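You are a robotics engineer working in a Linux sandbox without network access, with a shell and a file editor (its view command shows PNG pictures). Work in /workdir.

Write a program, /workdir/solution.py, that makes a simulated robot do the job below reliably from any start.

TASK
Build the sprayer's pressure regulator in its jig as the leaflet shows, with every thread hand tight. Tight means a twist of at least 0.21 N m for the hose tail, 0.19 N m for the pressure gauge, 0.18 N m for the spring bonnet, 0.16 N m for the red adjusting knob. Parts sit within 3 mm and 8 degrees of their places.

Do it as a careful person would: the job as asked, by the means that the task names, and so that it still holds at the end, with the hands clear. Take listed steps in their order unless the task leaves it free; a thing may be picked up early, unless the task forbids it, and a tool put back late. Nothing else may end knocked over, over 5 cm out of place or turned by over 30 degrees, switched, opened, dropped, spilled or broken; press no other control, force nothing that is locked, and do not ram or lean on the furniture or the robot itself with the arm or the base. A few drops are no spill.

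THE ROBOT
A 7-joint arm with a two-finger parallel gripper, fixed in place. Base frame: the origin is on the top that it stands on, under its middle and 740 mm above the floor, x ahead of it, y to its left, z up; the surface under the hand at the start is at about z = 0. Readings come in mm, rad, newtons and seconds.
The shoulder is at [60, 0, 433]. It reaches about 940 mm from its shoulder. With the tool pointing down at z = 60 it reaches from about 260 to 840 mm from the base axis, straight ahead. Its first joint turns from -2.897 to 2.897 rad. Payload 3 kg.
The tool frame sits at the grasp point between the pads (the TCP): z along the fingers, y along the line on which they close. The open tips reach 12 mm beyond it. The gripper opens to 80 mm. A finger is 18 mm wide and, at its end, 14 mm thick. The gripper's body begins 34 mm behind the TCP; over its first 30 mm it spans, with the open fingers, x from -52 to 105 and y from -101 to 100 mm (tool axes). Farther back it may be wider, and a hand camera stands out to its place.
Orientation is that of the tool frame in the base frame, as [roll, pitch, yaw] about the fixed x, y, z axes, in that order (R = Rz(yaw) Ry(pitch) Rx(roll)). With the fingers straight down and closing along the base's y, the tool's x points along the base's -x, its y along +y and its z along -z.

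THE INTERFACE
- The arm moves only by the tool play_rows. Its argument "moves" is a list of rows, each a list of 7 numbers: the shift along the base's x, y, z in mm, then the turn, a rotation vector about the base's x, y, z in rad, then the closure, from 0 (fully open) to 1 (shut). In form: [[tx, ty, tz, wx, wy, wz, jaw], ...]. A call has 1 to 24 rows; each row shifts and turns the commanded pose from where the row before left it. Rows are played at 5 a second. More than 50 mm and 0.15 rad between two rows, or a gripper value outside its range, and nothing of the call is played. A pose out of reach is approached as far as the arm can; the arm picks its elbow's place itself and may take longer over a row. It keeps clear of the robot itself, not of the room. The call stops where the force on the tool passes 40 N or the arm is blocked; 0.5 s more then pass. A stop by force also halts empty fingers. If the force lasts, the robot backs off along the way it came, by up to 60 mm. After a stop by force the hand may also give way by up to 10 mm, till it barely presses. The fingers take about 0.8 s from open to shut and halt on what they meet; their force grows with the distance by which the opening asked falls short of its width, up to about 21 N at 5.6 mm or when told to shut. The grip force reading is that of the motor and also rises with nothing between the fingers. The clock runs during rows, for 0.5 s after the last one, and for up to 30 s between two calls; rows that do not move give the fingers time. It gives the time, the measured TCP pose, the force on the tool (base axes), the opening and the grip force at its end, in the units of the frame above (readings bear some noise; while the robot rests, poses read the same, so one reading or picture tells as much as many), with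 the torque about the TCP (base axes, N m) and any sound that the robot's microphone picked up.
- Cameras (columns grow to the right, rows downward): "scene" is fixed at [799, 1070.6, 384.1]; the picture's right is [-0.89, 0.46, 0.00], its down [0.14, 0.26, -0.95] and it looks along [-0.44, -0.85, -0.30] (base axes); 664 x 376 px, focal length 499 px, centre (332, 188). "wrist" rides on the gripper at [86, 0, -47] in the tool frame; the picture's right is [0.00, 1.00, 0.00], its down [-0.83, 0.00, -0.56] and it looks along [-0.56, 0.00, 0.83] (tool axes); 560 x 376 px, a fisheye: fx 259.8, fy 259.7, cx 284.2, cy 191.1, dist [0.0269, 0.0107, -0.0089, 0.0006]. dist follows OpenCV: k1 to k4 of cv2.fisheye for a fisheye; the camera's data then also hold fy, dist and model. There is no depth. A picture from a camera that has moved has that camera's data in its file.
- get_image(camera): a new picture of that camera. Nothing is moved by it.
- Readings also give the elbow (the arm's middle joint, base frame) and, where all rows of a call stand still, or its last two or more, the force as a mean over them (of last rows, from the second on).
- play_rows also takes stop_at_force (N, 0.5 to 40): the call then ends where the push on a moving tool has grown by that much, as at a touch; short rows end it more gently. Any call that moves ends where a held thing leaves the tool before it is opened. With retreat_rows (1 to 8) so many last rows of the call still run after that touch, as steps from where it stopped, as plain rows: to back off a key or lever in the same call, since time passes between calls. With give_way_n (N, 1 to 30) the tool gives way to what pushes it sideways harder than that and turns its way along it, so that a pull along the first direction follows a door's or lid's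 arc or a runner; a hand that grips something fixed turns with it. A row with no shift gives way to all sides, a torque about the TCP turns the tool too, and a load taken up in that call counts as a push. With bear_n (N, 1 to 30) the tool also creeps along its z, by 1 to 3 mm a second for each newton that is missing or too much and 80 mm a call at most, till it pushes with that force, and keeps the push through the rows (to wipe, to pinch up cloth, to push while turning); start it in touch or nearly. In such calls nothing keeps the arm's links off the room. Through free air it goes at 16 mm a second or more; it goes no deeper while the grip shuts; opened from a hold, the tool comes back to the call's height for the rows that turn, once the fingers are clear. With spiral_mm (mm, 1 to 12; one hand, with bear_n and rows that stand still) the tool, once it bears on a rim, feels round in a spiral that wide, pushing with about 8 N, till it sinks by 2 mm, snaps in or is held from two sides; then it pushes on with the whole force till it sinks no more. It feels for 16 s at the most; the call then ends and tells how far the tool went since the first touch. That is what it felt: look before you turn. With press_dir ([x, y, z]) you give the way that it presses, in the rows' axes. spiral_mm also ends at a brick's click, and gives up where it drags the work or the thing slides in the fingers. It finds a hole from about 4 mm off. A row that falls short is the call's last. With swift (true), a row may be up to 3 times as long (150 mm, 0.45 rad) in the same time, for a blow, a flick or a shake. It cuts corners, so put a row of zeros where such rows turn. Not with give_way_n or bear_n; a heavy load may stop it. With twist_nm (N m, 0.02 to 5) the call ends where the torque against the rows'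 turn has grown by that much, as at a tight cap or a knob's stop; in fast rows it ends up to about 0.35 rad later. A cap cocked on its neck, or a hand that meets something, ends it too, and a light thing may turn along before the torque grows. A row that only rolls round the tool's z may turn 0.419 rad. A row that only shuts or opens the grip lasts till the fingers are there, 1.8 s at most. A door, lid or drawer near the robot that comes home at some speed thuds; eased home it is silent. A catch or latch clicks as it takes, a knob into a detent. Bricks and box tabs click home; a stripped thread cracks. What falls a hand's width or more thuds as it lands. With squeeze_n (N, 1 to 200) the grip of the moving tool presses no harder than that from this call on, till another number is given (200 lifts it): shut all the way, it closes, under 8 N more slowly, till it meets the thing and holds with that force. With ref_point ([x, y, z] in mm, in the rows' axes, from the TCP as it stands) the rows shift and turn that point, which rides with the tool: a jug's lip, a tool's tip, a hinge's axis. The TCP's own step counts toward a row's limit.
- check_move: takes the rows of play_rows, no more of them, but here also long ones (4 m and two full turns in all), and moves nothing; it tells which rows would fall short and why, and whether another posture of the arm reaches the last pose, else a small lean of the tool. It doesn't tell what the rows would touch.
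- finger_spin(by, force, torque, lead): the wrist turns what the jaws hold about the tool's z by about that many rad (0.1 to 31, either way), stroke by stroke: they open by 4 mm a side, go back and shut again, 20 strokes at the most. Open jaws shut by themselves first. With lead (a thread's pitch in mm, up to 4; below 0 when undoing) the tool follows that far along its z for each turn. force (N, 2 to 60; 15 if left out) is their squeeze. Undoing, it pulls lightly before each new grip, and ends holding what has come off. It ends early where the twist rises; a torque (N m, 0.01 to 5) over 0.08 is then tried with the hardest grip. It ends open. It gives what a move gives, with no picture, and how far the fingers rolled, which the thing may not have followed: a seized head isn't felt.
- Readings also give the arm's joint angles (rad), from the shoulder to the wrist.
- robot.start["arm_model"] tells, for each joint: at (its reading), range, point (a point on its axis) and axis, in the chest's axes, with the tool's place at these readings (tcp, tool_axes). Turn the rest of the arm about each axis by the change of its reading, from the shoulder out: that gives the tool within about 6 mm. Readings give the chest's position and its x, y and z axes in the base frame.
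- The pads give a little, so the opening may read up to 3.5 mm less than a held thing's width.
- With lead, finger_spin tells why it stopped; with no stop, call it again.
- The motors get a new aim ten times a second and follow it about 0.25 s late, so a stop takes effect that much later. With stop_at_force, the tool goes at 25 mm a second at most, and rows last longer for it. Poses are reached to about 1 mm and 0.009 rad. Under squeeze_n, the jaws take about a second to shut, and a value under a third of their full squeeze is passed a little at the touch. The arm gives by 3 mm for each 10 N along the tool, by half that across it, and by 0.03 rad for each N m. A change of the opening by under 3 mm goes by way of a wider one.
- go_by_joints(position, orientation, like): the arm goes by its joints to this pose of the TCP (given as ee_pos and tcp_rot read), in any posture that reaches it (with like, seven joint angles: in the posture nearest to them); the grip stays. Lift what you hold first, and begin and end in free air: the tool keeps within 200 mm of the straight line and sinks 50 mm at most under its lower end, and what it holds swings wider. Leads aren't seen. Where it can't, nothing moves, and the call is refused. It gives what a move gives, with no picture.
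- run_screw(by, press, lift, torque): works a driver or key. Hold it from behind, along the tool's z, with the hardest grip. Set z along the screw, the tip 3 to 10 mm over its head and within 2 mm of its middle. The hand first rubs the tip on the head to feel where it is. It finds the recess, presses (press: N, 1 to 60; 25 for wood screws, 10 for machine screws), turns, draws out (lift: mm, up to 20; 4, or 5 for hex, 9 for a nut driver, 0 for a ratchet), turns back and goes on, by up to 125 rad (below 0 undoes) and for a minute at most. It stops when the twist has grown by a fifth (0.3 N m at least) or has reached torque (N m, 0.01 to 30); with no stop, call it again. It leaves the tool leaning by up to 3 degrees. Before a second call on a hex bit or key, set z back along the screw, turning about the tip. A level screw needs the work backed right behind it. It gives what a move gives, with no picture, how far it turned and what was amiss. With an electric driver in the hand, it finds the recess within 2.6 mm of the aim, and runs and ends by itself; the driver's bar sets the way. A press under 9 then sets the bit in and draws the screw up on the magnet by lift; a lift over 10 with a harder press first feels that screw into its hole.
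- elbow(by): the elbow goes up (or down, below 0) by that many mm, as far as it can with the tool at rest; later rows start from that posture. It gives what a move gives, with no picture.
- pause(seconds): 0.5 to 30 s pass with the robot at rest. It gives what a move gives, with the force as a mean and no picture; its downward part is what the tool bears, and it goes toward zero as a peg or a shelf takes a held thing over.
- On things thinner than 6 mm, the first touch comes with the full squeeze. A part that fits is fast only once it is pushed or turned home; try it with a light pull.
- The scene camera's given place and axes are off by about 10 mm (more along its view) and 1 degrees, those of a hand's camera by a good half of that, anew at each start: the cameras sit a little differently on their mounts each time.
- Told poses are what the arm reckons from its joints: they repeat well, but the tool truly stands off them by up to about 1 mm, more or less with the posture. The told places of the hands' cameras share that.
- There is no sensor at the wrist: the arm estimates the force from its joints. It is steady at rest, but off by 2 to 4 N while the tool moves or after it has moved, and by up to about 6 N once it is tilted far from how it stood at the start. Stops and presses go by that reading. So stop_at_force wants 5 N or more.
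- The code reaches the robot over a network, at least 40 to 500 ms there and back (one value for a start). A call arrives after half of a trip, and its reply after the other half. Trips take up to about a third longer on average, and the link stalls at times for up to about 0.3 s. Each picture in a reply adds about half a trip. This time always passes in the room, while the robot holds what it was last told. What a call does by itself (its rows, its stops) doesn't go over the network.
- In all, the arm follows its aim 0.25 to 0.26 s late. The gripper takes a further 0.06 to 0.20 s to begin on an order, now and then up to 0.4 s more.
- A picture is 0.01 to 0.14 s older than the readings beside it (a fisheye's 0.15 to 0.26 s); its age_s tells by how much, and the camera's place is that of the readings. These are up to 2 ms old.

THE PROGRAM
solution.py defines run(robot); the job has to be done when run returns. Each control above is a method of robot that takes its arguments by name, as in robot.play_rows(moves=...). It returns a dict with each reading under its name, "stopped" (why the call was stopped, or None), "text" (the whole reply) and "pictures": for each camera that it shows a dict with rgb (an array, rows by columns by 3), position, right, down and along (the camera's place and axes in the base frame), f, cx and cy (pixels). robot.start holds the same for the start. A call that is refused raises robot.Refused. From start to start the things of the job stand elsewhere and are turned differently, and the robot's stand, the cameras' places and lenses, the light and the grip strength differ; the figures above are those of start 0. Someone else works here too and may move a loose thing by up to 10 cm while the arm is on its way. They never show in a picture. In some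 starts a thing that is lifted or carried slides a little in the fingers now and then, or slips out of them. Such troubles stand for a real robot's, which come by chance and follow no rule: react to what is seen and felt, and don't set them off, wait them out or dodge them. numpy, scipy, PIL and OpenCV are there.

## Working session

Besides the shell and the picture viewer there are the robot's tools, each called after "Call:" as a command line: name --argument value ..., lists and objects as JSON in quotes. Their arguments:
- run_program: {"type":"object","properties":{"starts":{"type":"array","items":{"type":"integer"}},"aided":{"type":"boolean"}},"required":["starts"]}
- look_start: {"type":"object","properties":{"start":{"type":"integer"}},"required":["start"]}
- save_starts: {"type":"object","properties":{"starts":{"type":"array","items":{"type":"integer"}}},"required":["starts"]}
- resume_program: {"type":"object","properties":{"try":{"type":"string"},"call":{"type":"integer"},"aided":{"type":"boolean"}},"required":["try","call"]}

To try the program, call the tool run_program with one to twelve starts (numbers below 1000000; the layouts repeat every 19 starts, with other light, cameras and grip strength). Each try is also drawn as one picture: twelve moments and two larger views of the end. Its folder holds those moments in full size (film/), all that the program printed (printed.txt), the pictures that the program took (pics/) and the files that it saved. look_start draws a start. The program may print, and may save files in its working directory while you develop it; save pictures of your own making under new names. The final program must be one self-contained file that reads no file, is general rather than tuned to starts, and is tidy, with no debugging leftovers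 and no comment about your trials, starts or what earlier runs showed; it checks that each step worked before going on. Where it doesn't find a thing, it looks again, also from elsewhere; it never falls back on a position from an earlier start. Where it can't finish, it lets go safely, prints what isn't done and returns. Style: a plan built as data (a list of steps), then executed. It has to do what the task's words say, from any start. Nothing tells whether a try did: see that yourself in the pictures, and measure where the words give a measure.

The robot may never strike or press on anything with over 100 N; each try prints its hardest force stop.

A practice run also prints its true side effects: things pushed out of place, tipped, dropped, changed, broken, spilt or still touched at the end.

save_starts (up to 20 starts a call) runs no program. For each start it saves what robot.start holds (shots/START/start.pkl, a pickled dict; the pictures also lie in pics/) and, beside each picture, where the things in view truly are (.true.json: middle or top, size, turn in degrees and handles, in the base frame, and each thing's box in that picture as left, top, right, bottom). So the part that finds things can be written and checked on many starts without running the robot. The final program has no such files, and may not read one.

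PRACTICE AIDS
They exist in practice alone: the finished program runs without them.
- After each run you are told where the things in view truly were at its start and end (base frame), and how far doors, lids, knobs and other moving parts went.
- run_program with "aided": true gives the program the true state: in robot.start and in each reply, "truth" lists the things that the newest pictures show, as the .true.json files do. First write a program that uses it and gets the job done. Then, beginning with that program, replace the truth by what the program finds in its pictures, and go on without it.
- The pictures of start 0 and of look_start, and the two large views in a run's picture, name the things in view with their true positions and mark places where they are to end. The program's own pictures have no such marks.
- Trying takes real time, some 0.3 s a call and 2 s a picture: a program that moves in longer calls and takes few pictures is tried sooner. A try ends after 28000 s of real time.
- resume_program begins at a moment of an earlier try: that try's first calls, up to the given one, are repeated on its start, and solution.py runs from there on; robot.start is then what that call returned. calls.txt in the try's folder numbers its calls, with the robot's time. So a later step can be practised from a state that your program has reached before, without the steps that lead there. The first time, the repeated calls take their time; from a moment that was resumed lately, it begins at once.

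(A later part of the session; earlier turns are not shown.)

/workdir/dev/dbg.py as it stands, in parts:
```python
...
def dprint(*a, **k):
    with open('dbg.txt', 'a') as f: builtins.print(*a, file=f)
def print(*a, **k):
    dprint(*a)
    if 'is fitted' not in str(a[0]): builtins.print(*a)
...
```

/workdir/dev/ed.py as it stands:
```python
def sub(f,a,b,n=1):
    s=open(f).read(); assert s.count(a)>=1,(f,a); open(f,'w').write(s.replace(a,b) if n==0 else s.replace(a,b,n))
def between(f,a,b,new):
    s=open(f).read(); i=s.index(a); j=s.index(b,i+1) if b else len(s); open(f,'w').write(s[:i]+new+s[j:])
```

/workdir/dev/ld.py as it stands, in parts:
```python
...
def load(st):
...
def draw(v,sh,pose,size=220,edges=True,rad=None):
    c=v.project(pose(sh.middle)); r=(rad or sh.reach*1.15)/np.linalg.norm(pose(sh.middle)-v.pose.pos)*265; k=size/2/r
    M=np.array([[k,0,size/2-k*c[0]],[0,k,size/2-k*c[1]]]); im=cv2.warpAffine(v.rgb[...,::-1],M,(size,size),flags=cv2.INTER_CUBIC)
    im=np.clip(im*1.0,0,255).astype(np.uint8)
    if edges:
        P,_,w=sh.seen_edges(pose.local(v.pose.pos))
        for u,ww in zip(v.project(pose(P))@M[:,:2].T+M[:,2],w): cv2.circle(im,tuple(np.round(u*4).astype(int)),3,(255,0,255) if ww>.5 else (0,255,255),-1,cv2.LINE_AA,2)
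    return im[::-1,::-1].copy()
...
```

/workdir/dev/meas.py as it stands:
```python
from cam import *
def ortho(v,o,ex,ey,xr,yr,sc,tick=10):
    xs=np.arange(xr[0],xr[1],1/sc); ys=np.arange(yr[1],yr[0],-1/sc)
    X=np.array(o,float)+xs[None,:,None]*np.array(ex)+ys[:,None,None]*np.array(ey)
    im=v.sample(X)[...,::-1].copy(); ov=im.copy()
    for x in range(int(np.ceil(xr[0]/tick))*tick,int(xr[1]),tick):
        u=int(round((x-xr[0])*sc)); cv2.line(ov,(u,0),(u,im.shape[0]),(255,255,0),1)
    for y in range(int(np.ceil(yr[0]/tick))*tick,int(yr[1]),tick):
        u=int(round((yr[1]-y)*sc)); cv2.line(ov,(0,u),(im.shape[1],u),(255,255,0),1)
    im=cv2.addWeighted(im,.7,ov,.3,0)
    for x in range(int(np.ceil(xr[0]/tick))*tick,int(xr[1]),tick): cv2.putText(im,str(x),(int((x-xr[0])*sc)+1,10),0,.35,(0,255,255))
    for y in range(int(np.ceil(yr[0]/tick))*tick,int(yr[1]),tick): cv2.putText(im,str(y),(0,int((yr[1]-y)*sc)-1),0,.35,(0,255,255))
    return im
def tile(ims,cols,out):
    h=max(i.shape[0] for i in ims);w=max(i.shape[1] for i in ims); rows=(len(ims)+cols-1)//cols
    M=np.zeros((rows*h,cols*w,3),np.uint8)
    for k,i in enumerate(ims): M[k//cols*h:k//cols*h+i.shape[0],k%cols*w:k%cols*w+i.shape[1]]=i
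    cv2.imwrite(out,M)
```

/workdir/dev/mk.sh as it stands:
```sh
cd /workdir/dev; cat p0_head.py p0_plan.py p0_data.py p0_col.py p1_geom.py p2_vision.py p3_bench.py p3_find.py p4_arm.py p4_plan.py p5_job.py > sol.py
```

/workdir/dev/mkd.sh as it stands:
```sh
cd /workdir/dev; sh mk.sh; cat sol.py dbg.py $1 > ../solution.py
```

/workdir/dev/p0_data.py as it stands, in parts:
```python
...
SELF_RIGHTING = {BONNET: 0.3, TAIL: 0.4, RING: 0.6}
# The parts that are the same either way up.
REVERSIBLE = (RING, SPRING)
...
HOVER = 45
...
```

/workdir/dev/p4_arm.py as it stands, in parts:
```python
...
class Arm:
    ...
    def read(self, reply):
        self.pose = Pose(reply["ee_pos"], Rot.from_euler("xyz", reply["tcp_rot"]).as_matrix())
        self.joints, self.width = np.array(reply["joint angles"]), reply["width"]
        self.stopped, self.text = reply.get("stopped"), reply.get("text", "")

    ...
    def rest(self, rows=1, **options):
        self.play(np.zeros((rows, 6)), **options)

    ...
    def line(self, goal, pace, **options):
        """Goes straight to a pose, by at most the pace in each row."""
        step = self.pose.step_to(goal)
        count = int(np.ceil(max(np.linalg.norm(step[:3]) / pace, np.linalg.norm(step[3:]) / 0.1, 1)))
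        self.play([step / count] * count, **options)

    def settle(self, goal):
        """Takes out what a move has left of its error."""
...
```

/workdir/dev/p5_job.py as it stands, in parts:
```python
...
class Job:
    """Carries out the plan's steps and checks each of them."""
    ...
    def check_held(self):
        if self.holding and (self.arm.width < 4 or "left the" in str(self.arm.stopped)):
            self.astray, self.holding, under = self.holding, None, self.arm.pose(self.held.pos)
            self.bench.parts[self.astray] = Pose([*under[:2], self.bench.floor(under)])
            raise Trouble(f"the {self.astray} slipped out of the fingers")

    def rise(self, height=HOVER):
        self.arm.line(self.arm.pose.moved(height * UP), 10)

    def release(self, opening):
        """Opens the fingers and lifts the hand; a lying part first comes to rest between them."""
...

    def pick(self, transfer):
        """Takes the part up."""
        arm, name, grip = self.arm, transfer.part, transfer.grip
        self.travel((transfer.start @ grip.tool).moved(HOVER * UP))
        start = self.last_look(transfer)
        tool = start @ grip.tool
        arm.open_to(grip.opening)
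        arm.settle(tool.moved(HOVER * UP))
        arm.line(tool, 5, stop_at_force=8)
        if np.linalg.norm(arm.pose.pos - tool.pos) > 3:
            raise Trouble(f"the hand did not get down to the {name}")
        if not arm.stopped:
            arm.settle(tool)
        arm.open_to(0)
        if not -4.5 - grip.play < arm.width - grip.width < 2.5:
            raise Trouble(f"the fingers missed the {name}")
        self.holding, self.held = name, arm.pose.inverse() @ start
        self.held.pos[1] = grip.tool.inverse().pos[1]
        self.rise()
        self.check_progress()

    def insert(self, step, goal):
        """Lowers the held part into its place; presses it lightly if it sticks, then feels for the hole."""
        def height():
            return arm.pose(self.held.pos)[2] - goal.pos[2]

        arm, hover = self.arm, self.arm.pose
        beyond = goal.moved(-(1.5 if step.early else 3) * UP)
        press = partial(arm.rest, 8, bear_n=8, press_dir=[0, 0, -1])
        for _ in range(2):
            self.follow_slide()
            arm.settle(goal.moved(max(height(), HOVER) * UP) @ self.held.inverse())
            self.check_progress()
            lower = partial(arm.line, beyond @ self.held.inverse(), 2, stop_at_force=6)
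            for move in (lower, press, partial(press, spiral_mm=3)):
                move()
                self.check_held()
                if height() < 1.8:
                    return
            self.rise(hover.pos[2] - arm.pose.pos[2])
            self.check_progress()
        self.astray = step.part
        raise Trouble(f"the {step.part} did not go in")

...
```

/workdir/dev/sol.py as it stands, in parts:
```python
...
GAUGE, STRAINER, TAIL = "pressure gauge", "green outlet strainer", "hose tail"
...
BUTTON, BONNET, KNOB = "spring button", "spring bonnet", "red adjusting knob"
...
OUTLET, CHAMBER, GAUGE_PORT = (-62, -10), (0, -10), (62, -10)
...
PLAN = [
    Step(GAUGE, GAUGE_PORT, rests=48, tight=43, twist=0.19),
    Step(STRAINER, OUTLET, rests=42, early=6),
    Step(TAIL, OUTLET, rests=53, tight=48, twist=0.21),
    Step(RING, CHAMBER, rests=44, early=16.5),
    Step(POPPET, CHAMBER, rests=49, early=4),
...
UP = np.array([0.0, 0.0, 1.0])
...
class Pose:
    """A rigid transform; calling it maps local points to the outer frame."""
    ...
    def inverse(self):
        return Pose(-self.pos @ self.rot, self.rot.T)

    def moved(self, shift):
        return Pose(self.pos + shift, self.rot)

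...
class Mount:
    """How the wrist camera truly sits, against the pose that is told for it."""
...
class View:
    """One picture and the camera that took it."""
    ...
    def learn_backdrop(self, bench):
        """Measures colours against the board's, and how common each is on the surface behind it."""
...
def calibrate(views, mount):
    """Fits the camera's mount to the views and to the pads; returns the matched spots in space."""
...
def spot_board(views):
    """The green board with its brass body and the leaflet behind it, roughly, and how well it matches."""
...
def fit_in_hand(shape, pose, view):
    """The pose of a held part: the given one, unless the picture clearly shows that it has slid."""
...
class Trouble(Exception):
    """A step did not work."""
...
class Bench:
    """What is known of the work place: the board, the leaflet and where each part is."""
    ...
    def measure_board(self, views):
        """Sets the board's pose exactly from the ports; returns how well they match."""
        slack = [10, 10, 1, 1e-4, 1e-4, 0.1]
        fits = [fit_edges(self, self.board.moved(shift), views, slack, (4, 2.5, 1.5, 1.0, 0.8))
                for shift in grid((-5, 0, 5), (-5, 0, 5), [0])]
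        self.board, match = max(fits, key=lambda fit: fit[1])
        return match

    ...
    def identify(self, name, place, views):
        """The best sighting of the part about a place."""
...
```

```bash
cd /workdir/dev; head -3 ../runs/026_start315/printed.txt; cat > ../solution.py <<'E'
def show(o):
    print(o.get('ee_pos'),'F',o.get('mean force') or o.get('wrist_force'),'T',o.get('wrist_torque'),str(o.get('stopped'))[:18],[(t['centre'],t['tilt']) for t in o.get('truth') or [] if 'tail' in t['name'] or 'body' in t['name']])
def run(robot):
    show(robot.play_rows(moves=[[0,0,0,0,0,0,1]]*3))
    for i in range(4):
        show(robot.play_rows(moves=[[0,0,2,0,0,0,1]]+[[0,0,0,0,0,0,1]]*3))
    show(robot.play_rows(moves=[[0,0,-2,0,0,0,1]]*4+[[0,0,0,0,0,0,1]]*3))
    show(robot.play_rows(moves=[[0,0,1,0,0,0,1]]*9,stop_at_force=5))
E
```

```text
[218.8, 610.4, 115.3] [3.14, 0.003, -1.651] F [-0.1, -0.5, -0.5] [-0.08, -0.48, -0.49] T [0.08, -0.01, 0.08] 30.0 None [('hose ', [220.0, 611.0, 120.0], 0), ('regul', [231.0, 550.0, 39.0], 0)]
None None F None None T None None None [('hose ', [220.0, 611.0, 120.0], 0), ('regul', [231.0, 550.0, 39.0], 0)]
[218.3, 611.5, 115.0] [3.14, 0.003, -1.65] F [0.1, -1.4, -0.5] None T [0.15, -0.04, 0.04] 30.0 None [('hose ', [219.0, 612.0, 120.0], 0), ('regul', [231.0, 550.0, 39.0], 0)]
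```

Call:
resume_program --try "024_start315" --call 152 --aided true

```text
start 315: the program ran to its end; ended at 434 s after 7 calls; force stops 0; side effects: reg tail is still touched; picture: runs/027_start315/film.png
truly, at the start (base frame, mm): steel seat ring middle [356.0, 765.0, 20.0], turned 116.0 degrees; white valve poppet middle [369.0, 707.0, 29.0], turned 53.0 degrees; blue valve spring middle [65.0, 547.0, 15.0], turned 103.0 degrees; spring button middle [67.0, 704.0, 8.0], turned 62.0 degrees; green outlet strainer middle [305.0, 567.0, 26.0], turned 65.0 degrees; hose tail middle [179.0, 768.0, 38.0], turned -125.0 degrees; pressure gauge middle [141.0, 511.0, 34.0], turned -132.0 degrees; spring bonnet middle [300.0, 282.0, 47.0], turned 99.0 degrees; red adjusting knob middle [316.0, 501.0, 33.0], turned 145.0 degrees; regulator body middle [231.0, 550.0, 39.0], turned -90.0 degrees; regulator board middle [230.0, 550.0, 16.0], turned -90.0 degrees; regulator leaflet middle [510.0, 510.0, 133.0], turned -89.0 degrees
truly, at the end (base frame, mm): steel seat ring middle [356.0, 765.0, 20.0], turned 116.0 degrees; white valve poppet middle [369.0, 707.0, 29.0], turned 53.0 degrees; blue valve spring middle [65.0, 547.0, 15.0], turned 103.0 degrees; spring button middle [67.0, 704.0, 8.0], turned 62.0 degrees; hose tail middle [220.0, 612.0, 86.0], turned -45.0 degrees; pressure gauge middle [220.0, 488.0, 63.0], turned -64.0 degrees; spring bonnet middle [300.0, 282.0, 47.0], turned 99.0 degrees; red adjusting knob middle [316.0, 501.0, 33.0], turned 145.0 degrees; regulator body middle [231.0, 550.0, 39.0], turned -90.0 degrees; regulator board middle [230.0, 550.0, 16.0], turned -90.0 degrees; regulator leaflet middle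 [510.0, 510.0, 133.0], turned -89.0 degrees
[218.6, 610.5, 72.4] F [-0.09, 0.57, 1.02] T [-0.08, 0.04, 0.16] None [([219.0, 612.0, 77.0], 0), ([231.0, 550.0, 39.0], 0)]
[218.7, 610.6, 74.2] F [-0.5, 0.08, -1.11] T [0.06, 0.06, 0.01] None [([219.0, 612.0, 79.0], 0), ([231.0, 550.0, 39.0], 0)]
[218.6, 610.5, 76.4] F [-0.47, -1.48, -0.15] T [0.11, 0.0, -0.07] None [([219.0, 612.0, 81.0], 0), ([231.0, 550.0, 39.0], 0)]
[218.5, 610.6, 78.0] F [-1.17, -0.32, 0.17] T [-0.04, -0.16, -0.09] None [([219.0, 612.0, 83.0], 0), ([231.0, 550.0, 39.0], 0)]
[218.6, 610.6, 80.1] F [-0.68, -0.91, -1.31] T [-0.01, -0.09, -0.14] None [([219.0, 612.0, 85.0], 0), ([231.0, 550.0, 39.0], 0)]
[218.7, 610.6, 72.2] F [-0.28, -0.93, 0.26] T [-0.12, 0.04, 0.06] None [([219.0, 612.0, 77.0], 0), ([231.0, 550.0, 39.0], 0)]
[219.1, 611.4, 80.9] F [-1.0, -1.9, 0.3] T [0.12, -0.13, -0.04] None [([220.0, 612.0, 86.0], 0), ([231.0, 550.0, 39.0], 0)]
```

```bash
cd /workdir/dev; cp sol.py ../solution.py; md5sum ../solution.py; cat p2_vision.py; cat ../runs/024_start315/pics/178_wrist.json | head -c 900
```

```text
e931b850ead80f290d81a9c59d878209  ../solution.py

# ---------------------------------------------------------------- vision

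def sample(image, pixels):
    """Bilinear values of a one-channel image at (column, row) positions."""
    return ndimage.map_coordinates(image, [pixels[..., 1], pixels[..., 0]], order=1)


class Mount:
    """How the wrist camera truly sits, against the pose that is told for it."""

    def __init__(self):
        self.error, self.bias = Pose(), np.zeros(3)


class View:
    """One picture and the camera that took it."""

    def __init__(self, picture, mount, tool=None, opening=80):
        self.rgb, self.mount, self.tool, self.opening = picture["rgb"], mount, tool, opening
        axes = np.array([picture["right"], picture["down"], picture["along"]]).T
        self.told = Pose(picture["position"], Rot.from_matrix(axes).as_matrix())
        self.focal = np.array([picture["f"], picture.get("fy", picture["f"])])
        self.centre = np.array([picture["cx"], picture["cy"]])
        self.lens = [*picture["dist"][::-1], 1] if picture.get("model") == "fisheye" else None
        self.log = np.log(self.rgb.astype(np.float32) + 10)
        self.usable = self.find_usable()
        self.colour = self.backdrop = None

    @property
    def pose(self):
        return self.told.moved(self.mount.bias) @ self.mount.error

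    def project(self, points):
        local = self.pose.local(points)
        across = np.hypot(local[..., 0], local[..., 1]) + 1e-9
        angle = np.minimum(np.arctan2(across, local[..., 2]), 1.5)
        radius = angle * np.polyval(self.lens, angle ** 2) if self.lens else np.tan(angle)
        return local[..., :2] * (radius / across)[..., None] * self.focal + self.centre

    def rays(self, pixels):
        plane = (pixels - self.centre) / self.focal
        radius = np.linalg.norm(plane, axis=-1, keepdims=True) + 1e-9
        angle = np.arctan(radius)
        for _ in range(5 if self.lens else 0):
            angle = radius / np.polyval(self.lens, angle ** 2)
        return np.concatenate([plane / radius * np.sin(angle), np.cos(angle)], -1) @ self.pose.rot.T

    def shows(self, point):
        return sample(self.usable, self.project(point[None]))[0] > 0.5

    def pixels(self):
        return np.moveaxis(np.indices(self.rgb.shape[:2])[::-1], 0, -1)

    def silhouette(self, clouds, margin):
        """The pixels covered by convex solids that are given as point clouds."""
        mask = np.zeros(self.rgb.shape[:2], np.uint8)
        for cloud in clouds:
            cv2.fillConvexPoly(mask, cv2.convexHull(self.project(cloud).round().astype(np.int32)), 1)
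        return cv2.dilate(mask, np.ones((2 * margin + 1,) * 2, np.uint8)) > 0

    def find_usable(self):
        """1 where the picture shows the room, 0 on the hand and the lens's rim."""
        if self.tool is None:
            return np.ones(self.rgb.shape[:2], np.float32)
        hand = [self.tool(box_skin(*box, 30)) for box in finger_boxes(self.opening)]
        palm = [self.tool(box_skin((-24, y, -60), (24, y + 26, -34), 30)) for y in range(-104, 104, 26)]
        inside = np.linalg.norm((self.pixels() - self.centre) / self.focal, axis=-1) < 1.06
        return (inside & ~self.silhouette(hand + palm, 1)).astype(np.float32)

    def learn_backdrop(self, bench):
        """Measures colours against the board's, and how common each is on the surface behind it."""
        surfaces = bench.surfaces(self.pose.pos, self.rays(self.pixels()))
        self.usable = self.find_usable() * (surfaces > 0)
        colour = self.log - self.log[..., 1:2] * [1, 0, 1]
        board = (surfaces == 1) & (self.usable > 0)
        if board.sum() > 3000:
            bench.board_colour = np.median(colour[board], axis=0)
        self.colour = np.arcsinh((colour - bench.board_colour) / [0.3, 2, 0.3]).astype(np.float32)
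        cell = np.clip((self.colour / 0.08 + 40).round().astype(int), 0, 79) @ [6400, 80, 1]
        density = np.zeros(cell.shape, np.float32)
        for surface in range(1, surfaces.max() + 1):
            region = (surfaces == surface) & (self.usable > 0)
            counts = np.bincount(cell[region], minlength=80 ** 3).reshape(80, 80, 80).astype(np.float32)
            table = ndimage.gaussian_filter(counts, 0.8).ravel() / (region.sum() + 500) / 0.08 ** 3
            density = np.maximum(density, table[cell] * ndimage.binary_dilation(region, iterations=3))
        self.backdrop = density + 0.002
        self.odds.cache_clear()

    @lru_cache(maxsize=48)
    def odds(self, material):
        """Per pixel, the log odds that it shows this material and not the backdrop."""
        mean, spread = np.array(COLOURS[material], np.float32)
        density = np.exp(-0.5 * (((self.colour - mean) / spread) ** 2).sum(-1)) / (15.75 * spread.prod())
        glare = (self.rgb.min(-1) >= 240) & (material in ("white", "steel"))
        return np.minimum(np.log(0.1 + 0.9 * np.maximum(density / self.backdrop, glare)), 3) * self.usable


def match_features(views):
    """Pairs of views with the pixels at which both show the same spots."""
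    sift, found, pairs = cv2.SIFT_create(contrastThreshold=0.015, enable_precise_upscale=True), [], []
    for view in views:
        mask = cv2.erode(view.usable.astype(np.uint8), np.ones((41, 41), np.uint8))
        spots, marks = sift.detectAndCompute(cv2.cvtColor(view.rgb, cv2.COLOR_RGB2GRAY), mask)
        if len(spots) > 5:
            found.append((view, np.array([spot.pt for spot in spots]), marks))
    for (one, spots_one, marks_one), (two, spots_two, marks_two) in combinations(found, 2):
        good = [m for m, rival in cv2.BFMatcher().knnMatch(marks_one, marks_two, k=2)
                if m.distance < 0.7 * rival.distance]
        if len(good) > 5 and np.linalg.norm(one.told.pos - two.told.pos) > 30:
            a, b = spots_one[[m.queryIdx for m in good]], spots_two[[m.trainIdx for m in good]]
            near = np.abs(ray_gap(one, two, a, b)) < 15
            pairs.append((one, two, a[near], b[near]))
    return pairs


def ray_gap(one, two, a, b):
    """By how many pixels the rays of matched spots miss each other."""
    base, ray_a, ray_b = unit(one.pose.pos - two.pose.pos), one.rays(a), two.rays(b)
    normal_a, normal_b = np.cross(base, ray_a), np.cross(base, ray_b)
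    return one.focal[0] * (normal_a * ray_b).sum(1) / np.sqrt((normal_a ** 2 + normal_b ** 2).sum(1))


def find_pad_edges(views):
    """The pads' tips and backs in the picture, as (pixel, tool axis, coordinate on that axis)."""
    view, edges = views[-1], []
    grey = ndimage.gaussian_filter(np.median([v.rgb.mean(2) for v in views], axis=0), 0.6)
    across, along = np.arange(-4, 4, 0.1), np.linspace(-2.5, 2.5, 6)
    for side in (-1, 1):
        back = side * (view.opening / 2 + PAD_THICKNESS)
        for spot, axis, way in (((PAD_FRONT, back - 5 * side, PAD_TIP), 2, 1), ((PAD_FRONT, back, 0), 1, side)):
            line = spot + np.outer(across * way, np.eye(3)[axis])
            patch = view.project(view.tool(line[:, None] + np.outer(along, np.eye(3)[3 - axis])))
            rise = ndimage.gaussian_filter1d(sample(grey, patch).mean(1), 2.5, order=1)
            edges.append((view.project(view.tool(line[rise.argmax()])), axis, spot[axis]))
    return edges


def calibrate(views, mount):
    """Fits the camera's mount to the views and to the pads; returns the matched spots in space."""
    mount.bias = np.mean([view.tool(CAMERA_MOUNT) - view.told.pos for view in views], axis=0)
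    pairs, last = match_features(views), views[-1]
    if sum(len(pair[2]) for pair in pairs) < 60:
        raise Trouble("the pictures share too little to calibrate the camera")

    def misses(x, pad_edges):
        mount.error = Pose(x[:3], rotm(x[3:] / 200))
        eye, off = last.tool.local(last.pose.pos), []
        for pixel, axis, value in pad_edges:
            ray = last.rays(pixel) @ last.tool.rot
            off.append((eye + ray * (PAD_FRONT - eye[0]) / ray[0])[axis] - value)
        return np.concatenate([ray_gap(*pair) for pair in pairs] + [np.repeat(off, 150) * 0.4])

    x = least_squares(misses, np.zeros(6), args=([],), loss="soft_l1", f_scale=0.3).x
    misses(x, [])
    misses(least_squares(misses, x, args=(find_pad_edges(views),), loss="cauchy", f_scale=0.5).x, [])
    spots = []
    for one, two, a, b in pairs:
        ray_a, ray_b = one.rays(a), two.rays(b)
        normal = np.cross(ray_a, ray_b)
        spread = (normal ** 2).sum(1) + 1e-12
        depth = (np.cross(two.pose.pos - one.pose.pos, ray_b) * normal).sum(1) / spread
        spots.append((one.pose.pos + ray_a * depth[:, None])[(spread > 0.03) & (np.abs(ray_gap(one, two, a, b)) < 1)])
    return np.concatenate(spots)


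def spot_board(views):
    """The green board with its brass body and the leaflet behind it, roughly, and how well it matches."""
    cell = 6
    ticks = np.arange(-1080, 1081, cell)
    ground = grid(ticks, ticks, [0]).reshape(len(ticks), -1, 3)
    maps, seen = np.zeros((3, *ground.shape[:2]), np.float32), np.zeros(ground.shape[:2], np.float32)
    for view in views:
        red, green, blue = np.moveaxis(view.log, -1, 0)
        cues = [(np.tanh((green - red - 0.02) / 0.08), 14),
                (np.clip(np.minimum(green - blue - 0.4, green - red + 0.7) / 0.3, 0, 1), 40),
                (np.tanh((blue - np.median(blue)) / 0.5), 60)]
        for layer, (cue, height) in zip(maps, cues):
            layer += sample(cue * view.usable, view.project(ground + height * UP))
        seen += sample(view.usable, view.project(ground + 14 * UP))
    maps /= np.maximum(seen, 1)
    span = np.arange(-396, 397, cell)
    around, best = grid(span, span, [5]).reshape(len(span), -1, 3), (-np.inf, None)
    for yaw in np.radians(np.arange(0, 360, 3)):
        local = around @ rotm(yaw * UP)
        edge, body = box_distance(local, *BOARD), np.minimum(*(box_distance(local, *box) for box in BODY))
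        behind = (np.abs(local[..., 0]) < 180) & (np.abs(np.abs(local[..., 1]) - 230) < 40)
        pairs = [((edge < 0) & (body > 25), (edge > 0) & (edge < 35)), (body < 0, (body > 8) & (body < 30)),
                 (behind & (local[..., 1] > 0), behind & (local[..., 1] < 0))]
        score = sum(weight * cv2.matchTemplate(layer, (yes / yes.sum() - no / no.sum()).astype(np.float32),
                                               cv2.TM_CCORR)
                    for layer, (yes, no), weight in zip(maps, pairs, (1, 1, 0.3)))
        if score.max() > best[0]:
            i, j = np.unravel_index(score.argmax(), score.shape)
            best = score.max(), Pose(ground[i + len(span) // 2, j + len(span) // 2], rotm(yaw * UP))
    return best


def fit_edges(model, pose, views, slack, blur=(2.5, 1.5, 1.0, 0.8), hidden=None):
    """Moves a model until its edges lie on the pictures' edges; returns the pose and the match, 0 to 1.

    slack: how far it may be off, as six spreads (shift, turn) or as rows of such motions.
    """
    freedom = np.diag(slack) if np.ndim(slack) == 1 else np.array(slack)
    amount, match = np.zeros(len(freedom)), 0.0
    steps = np.arange(-6, 6.1, 0.5)
    for sigma in blur:
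        pivot, rows = pose(model.middle), []
        for view in views:
            points, tangents, weights = model.seen_edges(pose.local(view.pose.pos))
            points, tangents = pose(points), tangents @ pose.rot.T
            if hidden:
                weights = weights * ~hidden(points, view.pose.pos)
            pixels = view.project(points)
            along = view.project(points + 0.1 * tangents) - pixels
            normal = unit(along)[:, ::-1] * [1, -1]
            line = pixels[:, None] + steps[:, None] * max(1, sigma / 2) * normal[:, None]
            levels = np.stack([sample(view.log[..., c], line) for c in range(3)], -1)
            change = np.gradient(np.exp(levels), axis=1) / np.exp(levels).mean(1, keepdims=True)
            grey = change.mean(-1)
            strength = grey ** 2 + 4 * ((change - grey[..., None]) ** 2).sum(-1)
            weights = weights * (sample(view.usable, line[:, 6:-6]).min(1) > 0.5)
            weights = weights * np.minimum(np.linalg.norm(along, axis=1) / 0.1, 2)
            pull = np.stack([((view.project(points + 0.1 * e) - pixels) * normal).sum(1) / 0.1 for e in np.eye(3)], 1)
            rows.append((np.c_[pull, np.cross(points - pivot, pull)] @ freedom.T, strength, weights))
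        slope, strength, weights = map(np.concatenate, zip(*rows))
        strength /= strength.max(1, keepdims=True) + 0.025 ** 2
        offsets, step = steps * max(1, sigma / 2), np.zeros(len(freedom))
        for _ in range(12):
            votes = strength * np.exp(-0.5 * ((offsets - (slope @ step)[:, None]) / sigma) ** 2)
            total = votes.sum(1)
            trust = weights * total / (total + 1)
            target = votes @ offsets / (total + 1e-9)
            step = np.linalg.solve((slope.T * trust) @ slope + 4 * np.eye(len(step)),
                                   slope.T @ (trust * target) - 4 * amount)
        amount += step
        motion = step @ freedom
        pose = pose.turned(motion[3:], pivot).moved(motion[:3])
        match = weights @ votes.max(1) / (weights.sum() + 25)
    return pose, match


def fit_in_hand(shape, pose, view):
    """The pose of a held part: the given one, unless the picture clearly shows that it has slid."""
    def hidden(points, eye):
        way = view.tool.local(points + np.geomspace(1, 30, 8)[:, None, None] * unit(eye - points))
        return np.min([box_distance(way, *box).min(0) for box in finger_boxes(view.opening + 1.5)], axis=0) < 0

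    def shift(fit):
        return fit[0](shape.middle) - pose(shape.middle)

    view.usable = np.pad(np.ones_like(view.usable[2:-2, 2:-2]), 2)
    x, y, z = view.tool.rot.T
    slack = np.array([np.r_[x, 0, 0, 0], np.r_[0.4 * y, 0, 0, 0], np.r_[z, 0, 0, 0], np.r_[0, 0, 0, 0.03 * y]])
    across = unit(np.cross(pose(shape.middle) - view.pose.pos, y))
    stays = fit_edges(shape, pose, [view], slack * [[0.3], [1], [0.3], [0.5]], (1.5, 1, 0.8), hidden)
    slid = max((fit_edges(shape, pose.moved(k * across), [view], slack, hidden=hidden) for k in range(-10, 11, 2)),
               key=lambda fit: fit[1] - 0.01 * np.linalg.norm(shift(fit)))
    if slid[1] < stays[1] + 0.08 or abs(shift(slid) @ across) < 1.3:
        return pose
    return fit_edges(shape, slid[0], [view], 2 * slack, hidden=hidden)[0]


def colour_match(shape, pose, views, shifts=np.zeros((1, 3)), hidden=None):
    """For each shift of the pose: the evidence (log odds times area) and the area that it rests on."""
    evidence, area = np.zeros(len(shifts)), np.full(len(shifts), 1e-6)
    for view in views:
        points, areas, materials = shape.seen_skin(pose.local(view.pose.pos))
        points = pose(points)
        if hidden:
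            areas = areas * ~hidden(points, view.pose.pos)
        pixels = view.project(points + shifts[:, None])
        for material in set(materials):
            chosen = materials == material
            evidence += sample(view.odds(material), pixels[:, chosen]) @ areas[chosen]
        area += sample(view.usable, pixels[len(shifts) // 2]) @ areas
    return evidence, area

{"position": [211.4, 525.4, 163.7], "right": [-0.9969, 0.0791, 0.0032], "down": [0.0672, 0.8222, 0.5653], "along": [0.0421, 0.5637, -0.8248], "f": 259.8, "cx": 284.2, "cy": 191.1, "fy": 259.7, "dist": [0.0269, 0.0107, -0.0089, 0.0006], "model": "fisheye", "age_s": 0.166}
```

```bash
cd /workdir/dev; cat > pv.py <<'E'
from ld import *
import json,re
def pics(run):
    out={}
    for f in glob.glob('../runs/%s/pics/*_wrist.png'%run):
        j=json.load(open(f[:-4]+'.json')); j['rgb']=cv2.imread(f)[...,::-1].copy(); out[int(f.split('/')[-1].split('_')[0])]=j
    return dict(sorted(out.items()))
E
cat > t41.py <<'E'
from pv import *
p,r,w,pc=pickle.load(open('../runs/026_start315/h.pkl','rb')); m=Mount()
tool=Pose(p,Rot.from_euler('xyz',r).as_matrix()); v=View(pc['wrist'],m,tool,w); X=v.told.inverse()@tool
P=pics('024_start315')
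def V(k,w=80): 
    v=View(P[k],m); return View(P[k],m,v.told@X,w)
ks=[k for k in P if k<=41]; vs=[V(k) for k in ks]; calibrate(vs,m); print(m.error.pos,m.bias)
B=Bench(spot_board(vs)[1]); print(B.measure_board(vs[-3:]),B.board.pos,B.board([*OUTLET,53]))
L=[V(k) for k in (157,161,164)]
for v in L: v.learn_backdrop(B)
s=B.identify(TAIL,np.array([179,768,38.]),L); print(s.rating,s.pose.pos,'hover tool',V(167).tool.pos)
sh=B.shapes[TAIL]; ims=[]
v=V(178,30); print(v.tool.pos)
for dz in (19.5,20,20.5):
    pose=Pose(v.tool.pos-[0,0,dz]); f=fit_in_hand(sh,pose,v); print(dz,f.pos-pose.pos,np.degrees(f.tilt))
    ims+=[draw(v,sh,pose,400),draw(v,sh,f,400)]
cv2.imwrite('/tmp/a.png',np.hstack(ims[2:4]+[draw(v,sh,Pose([219.6,611,96]),400)]))
pickle.dump((P[178],(m.error.pos,m.error.rot,m.bias),v.tool.pos,v.tool.rot),open('/tmp/inhand315.pkl','wb'))
E
python t41.py
```

```text
[ 4.82  2.56 -6.75] [ 0.13 -0.41  0.17]
0.5074809730464511 [228.6  549.46  -0.89] [218.51 611.45  52.11]
0.8885312233327339 [177.45 767.53  12.91] hover tool [176.34 767.58  77.01]
[218.55 610.4  115.39]
19.5 [0. 0. 0.] 0.0
20 [0. 0. 0.] 0.0
20.5 [0. 0. 0.] 0.0
```

View /tmp/a.png

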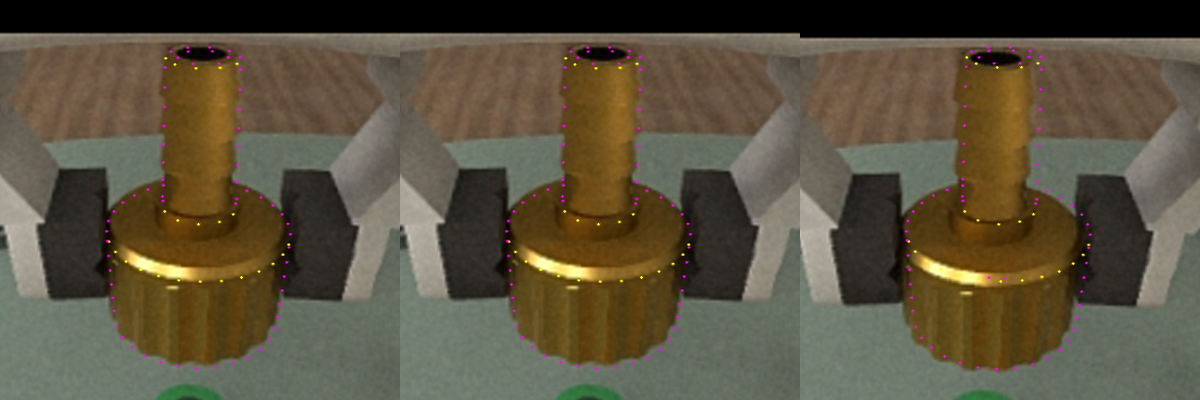

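```bash
cd /workdir/dev; cat > ../solution.py <<'E'
def show(o):
    print(o.get('ee_pos'),o.get('tcp_rot'),'F',o.get('mean force') or o.get('wrist_force'),'T',o.get('wrist_torque'),o.get('stopped'),[(t['centre'],t['tilt']) for t in o.get('truth') or [] if 'tail' in t['name'] or 'body' in t['name']])
def run(robot):
    show(robot.start); print(robot.start['text'].split('\n')[12:])
    if robot.start['time_s']<425: return
    show(robot.play_rows(moves=[[0,0,0,0,0,0,1]]*3))
    for i in range(5):
        show(robot.play_rows(moves=[[0,0,2,0,0,0,1]]+[[0,0,0,0,0,0,1]]*3))
    show(robot.play_rows(moves=[[0,0,-2,0,0,0,1]]*4+[[0,0,0,0,0,0,1]]*3))
    show(robot.play_rows(moves=[[0,0,1,0,0,0,1]]*9,stop_at_force=5))
E
```

```text
(no output)
```

Call:
resume_program --try "024_start315" --call 151 --aided true

```text
start 315: the program ran to its end; ended at 415 s after 0 calls; force stops 0; side effects: reg tail is still touched; picture: runs/028_start315/film.png
truly, at the start (base frame, mm): steel seat ring middle [356.0, 765.0, 20.0], turned 116.0 degrees; white valve poppet middle [369.0, 707.0, 29.0], turned 53.0 degrees; blue valve spring middle [65.0, 547.0, 15.0], turned 103.0 degrees; spring button middle [67.0, 704.0, 8.0], turned 62.0 degrees; green outlet strainer middle [305.0, 567.0, 26.0], turned 65.0 degrees; hose tail middle [179.0, 768.0, 38.0], turned -125.0 degrees; pressure gauge middle [141.0, 511.0, 34.0], turned -132.0 degrees; spring bonnet middle [300.0, 282.0, 47.0], turned 99.0 degrees; red adjusting knob middle [316.0, 501.0, 33.0], turned 145.0 degrees; regulator body middle [231.0, 550.0, 39.0], turned -90.0 degrees; regulator board middle [230.0, 550.0, 16.0], turned -90.0 degrees; regulator leaflet middle [510.0, 510.0, 133.0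], turned -89.0 degrees
truly, at the end (base frame, mm): steel seat ring middle [356.0, 765.0, 20.0], turned 116.0 degrees; white valve poppet middle [369.0, 707.0, 29.0], turned 53.0 degrees; blue valve spring middle [65.0, 547.0, 15.0], turned 103.0 degrees; spring button middle [67.0, 704.0, 8.0], turned 62.0 degrees; green outlet strainer middle [219.0, 612.0, 54.0], turned 136.0 degrees; hose tail middle [220.0, 611.0, 120.0], turned -44.0 degrees; pressure gauge middle [220.0, 488.0, 63.0], turned -64.0 degrees; spring bonnet middle [300.0, 282.0, 47.0], turned 99.0 degrees; red adjusting knob middle [316.0, 501.0, 33.0], turned 145.0 degrees; regulator body middle [231.0, 550.0, 39.0], turned -90.0 degrees; regulator board middle [230.0, 550.0, 16.0], turned -90.0 degrees; regulator leaflet middle [510.0, 510.0, 133.0], turned -89.0 degrees
[218.8, 610.4, 115.4] [3.14, 0.003, -1.651] F [-0.1, -1.1, -0.4] T [0.14, -0.02, 0.06] None [([220.0, 611.0, 120.0], 0), ([231.0, 550.0, 39.0], 0)]
[]
```

Call:
resume_program --try "024_start315" --call 154 --aided true

```text
start 315: the program ran to its end; ended at 444 s after 8 calls; force stops 0; side effects: reg tail is still touched; picture: runs/029_start315/film.png
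truly, at the start (base frame, mm): steel seat ring middle [356.0, 765.0, 20.0], turned 116.0 degrees; white valve poppet middle [369.0, 707.0, 29.0], turned 53.0 degrees; blue valve spring middle [65.0, 547.0, 15.0], turned 103.0 degrees; spring button middle [67.0, 704.0, 8.0], turned 62.0 degrees; green outlet strainer middle [305.0, 567.0, 26.0], turned 65.0 degrees; hose tail middle [179.0, 768.0, 38.0], turned -125.0 degrees; pressure gauge middle [141.0, 511.0, 34.0], turned -132.0 degrees; spring bonnet middle [300.0, 282.0, 47.0], turned 99.0 degrees; red adjusting knob middle [316.0, 501.0, 33.0], turned 145.0 degrees; regulator body middle [231.0, 550.0, 39.0], turned -90.0 degrees; regulator board middle [230.0, 550.0, 16.0], turned -90.0 degrees; regulator leaflet middle [510.0, 510.0, 133.0], turned -89.0 degrees
truly, at the end (base frame, mm): steel seat ring middle [356.0, 765.0, 20.0], turned 116.0 degrees; white valve poppet middle [369.0, 707.0, 29.0], turned 53.0 degrees; blue valve spring middle [65.0, 547.0, 15.0], turned 103.0 degrees; spring button middle [67.0, 704.0, 8.0], turned 62.0 degrees; hose tail middle [220.0, 611.0, 81.0], turned -49.0 degrees; pressure gauge middle [220.0, 487.0, 64.0], turned -65.0 degrees; spring bonnet middle [300.0, 282.0, 47.0], turned 99.0 degrees; red adjusting knob middle [316.0, 501.0, 33.0], turned 145.0 degrees; regulator body middle [231.0, 550.0, 41.0], turned -90.0 degrees; regulator board middle [230.0, 550.0, 16.0], turned -90.0 degrees; regulator leaflet middle [510.0, 510.0, 133.0], turned -89.0 degrees
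[219.4, 609.9, 72.2] [-3.14, 0.014, -1.667] F [0.14, -0.3, 7.73] T [-0.18, -0.18, 0.03] stopped in row 8: it sank and bears again, or is held from two sides; the commanded pose is now the measured one [([220.0, 612.0, 77.0], 0), ([232.0, 550.0, 39.0], 0)]
['chest position: [0.0, -0.1, 432.8]', 'chest axes: [[1.0, 0.0, 0.0], [0.0, 1.0, 0.0], [0.0, 0.0, 1.0]]', 'stopped in row 8: it sank and bears again, or is held from two sides; the commanded pose is now the measured one']
[219.4, 609.9, 72.2] [-3.14, 0.014, -1.667] F [-1.27, 0.63, 0.66] T [-0.18, -0.17, 0.05] None [([220.0, 612.0, 77.0], 0), ([232.0, 550.0, 39.0], 0)]
[219.4, 609.8, 72.4] [-3.14, 0.014, -1.667] F [-0.92, 1.84, -4.7] T [-0.16, -0.18, 0.06] None [([220.0, 612.0, 77.0], 0), ([232.0, 550.0, 39.0], 0)]
[219.4, 609.4, 74.0] [3.141, 0.016, -1.667] F [-0.76, -1.59, -5.59] T [0.09, -0.06, 0.01] None [([220.0, 611.0, 79.0], 1), ([232.0, 549.0, 40.0], 1)]
[219.2, 609.5, 76.1] [3.141, 0.016, -1.667] F [-1.04, -1.38, -5.85] T [0.04, -0.08, 0.0] None [([220.0, 611.0, 81.0], 2), ([231.0, 550.0, 41.0], 2)]
[219.2, 609.0, 77.8] [3.141, 0.014, -1.667] F [-1.31, -3.19, -6.29] T [0.17, -0.11, 0.0] None [([220.0, 610.0, 83.0], 2), ([231.0, 550.0, 42.0], 2)]
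[219.1, 609.0, 78.0] [3.141, 0.012, -1.667] F [-0.78, -4.03, -8.43] T [0.06, -0.01, 0.02] None [([220.0, 610.0, 83.0], 2), ([231.0, 550.0, 42.0], 2)]
[219.5, 610.2, 73.6] [-3.14, 0.012, -1.667] F [-0.44, 0.31, -2.91] T [0.02, -0.09, 0.19] None [([220.0, 612.0, 79.0], 1), ([231.0, 550.0, 40.0], 0)]
[219.4, 609.6, 76.2] [3.141, 0.012, -1.667] F [-0.7, 1.6, -3.3] T [-0.18, -0.02, 0.09] stopped in row 7: the force on the tool changed by as much as was asked; the commanded pose now lies on the row's line, as far along as the tool got [([220.0, 611.0, 81.0], 2), ([231.0, 550.0, 41.0], 2)]
```

```bash
cd /workdir/dev; cp sol.py ../solution.py
```

```text
(no output)
```

```bash
cd /workdir/dev; python - <<'E'
from ed import *
sub('p0_data.py','''# The parts that are the same either way up.''','''# The pull, in N, that shows that a threaded part has caught and would lift the body with it.
CAUGHT_PULL = {GAUGE: 3, TAIL: 3, BONNET: 6, KNOB: 6}
# The parts that are the same either way up.''')
sub('p4_arm.py','''self.joints, self.width = np.array(reply["joint angles"]), reply["width"]''','''self.joints, self.width, self.load = np.array(reply["joint angles"]), reply["width"], -reply["wrist_force"][2]''')
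sub('p5_job.py','''    def pick(self, transfer):''','''    def is_caught(self, idle_load):
        """Tells by a light pull whether a thread holds the part in the fingers, and then eases off again."""
        arm, start = self.arm, self.arm.pose
        step = next(step for step in PLAN if step.part == self.holding)
        if not step.twist or np.linalg.norm(start(self.held.pos) - self.bench.board([*step.port, step.rests])) > 20:
            return False
        arm.line(start.moved(7 * UP), 1.5)
        arm.rest(2)
        caught = arm.load - idle_load > CAUGHT_PULL[step.part]
        if caught:
            arm.line(start, 1.5)
        return caught

    def pick(self, transfer):''')
sub('p5_job.py','''        arm.settle(tool.moved(HOVER * UP))
        arm.line(tool, 5, stop_at_force=8)''','''        arm.settle(tool.moved(HOVER * UP))
        idle_load = arm.load
        arm.line(tool, 5, stop_at_force=8)''')
sub('p5_job.py','''        self.held.pos[1] = grip.tool.inverse().pos[1]
''','''        self.held.pos[1] = grip.tool.inverse().pos[1]
        if self.is_caught(idle_load):
            self.release(grip.opening)
            raise Trouble(f"the {name} is held by its thread")
''')
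between('p5_job.py','''            lower = partial(arm.line, beyond''','''            self.rise(hover.pos[2]''','''            idle_load, lower = arm.load, partial(arm.line, beyond @ self.held.inverse(), 2, stop_at_force=6)
            for move, allowance in ((lower, 1.8), (press, 1.8), (partial(press, spiral_mm=3), 2.4)):
                move()
                self.check_held()
                if height() < allowance:
                    return
            if self.is_caught(idle_load):
                return
''')
E
sh mk.sh; python lint.py
cat > x4.py <<'E'

_ins = Job.insert; _DONE = set()
def _insert(self, step, goal):
    if step.twist and step.part not in _DONE:
        _DONE.add(step.part); goal = goal.moved(-3.5 * UP); dprint('FORCED short', step.part)
    return _ins(self, step, goal)
Job.insert = _insert
_ic = Job.is_caught
def _isc(self, idle):
    arm = self.arm; z0 = arm.pose.pos[2]; L = []; rest = arm.rest
    def r(*a, **k):
        rest(*a, **k); self.robot.get_image(camera='wrist'); b = TRUTH.get('regulator body', {})
        L.append('pull %.1f idle %.1f dz %.1f body z %s' % (arm.load - idle, idle, arm.pose.pos[2] - z0, b.get('centre', [0] * 3)[2]))
    arm.rest = r; c = _ic(self, idle); del arm.rest
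    if L: print('TUG', self.holding[-6:], c, L[0], 'after dz %.1f load %.1f' % (arm.pose.pos[2] - z0, arm.load))
    return c
Job.is_caught = _isc
E
sh mkd.sh x4.py
```

```text
unused def run 1618
```

```bash
cd /workdir/dev; cat >> x4.py <<'E'
_in = Job.inspect; _NEG = set()
def _inspect(self, step, h):
    r = _in(self, step, h)
    if step.twist and step.part not in _NEG and r:
        _NEG.add(step.part); dprint('FORCED negative', step.part); return False
    return r
Job.inspect = _inspect
E
sh mkd.sh x4.py
```

```text
(no output)
```

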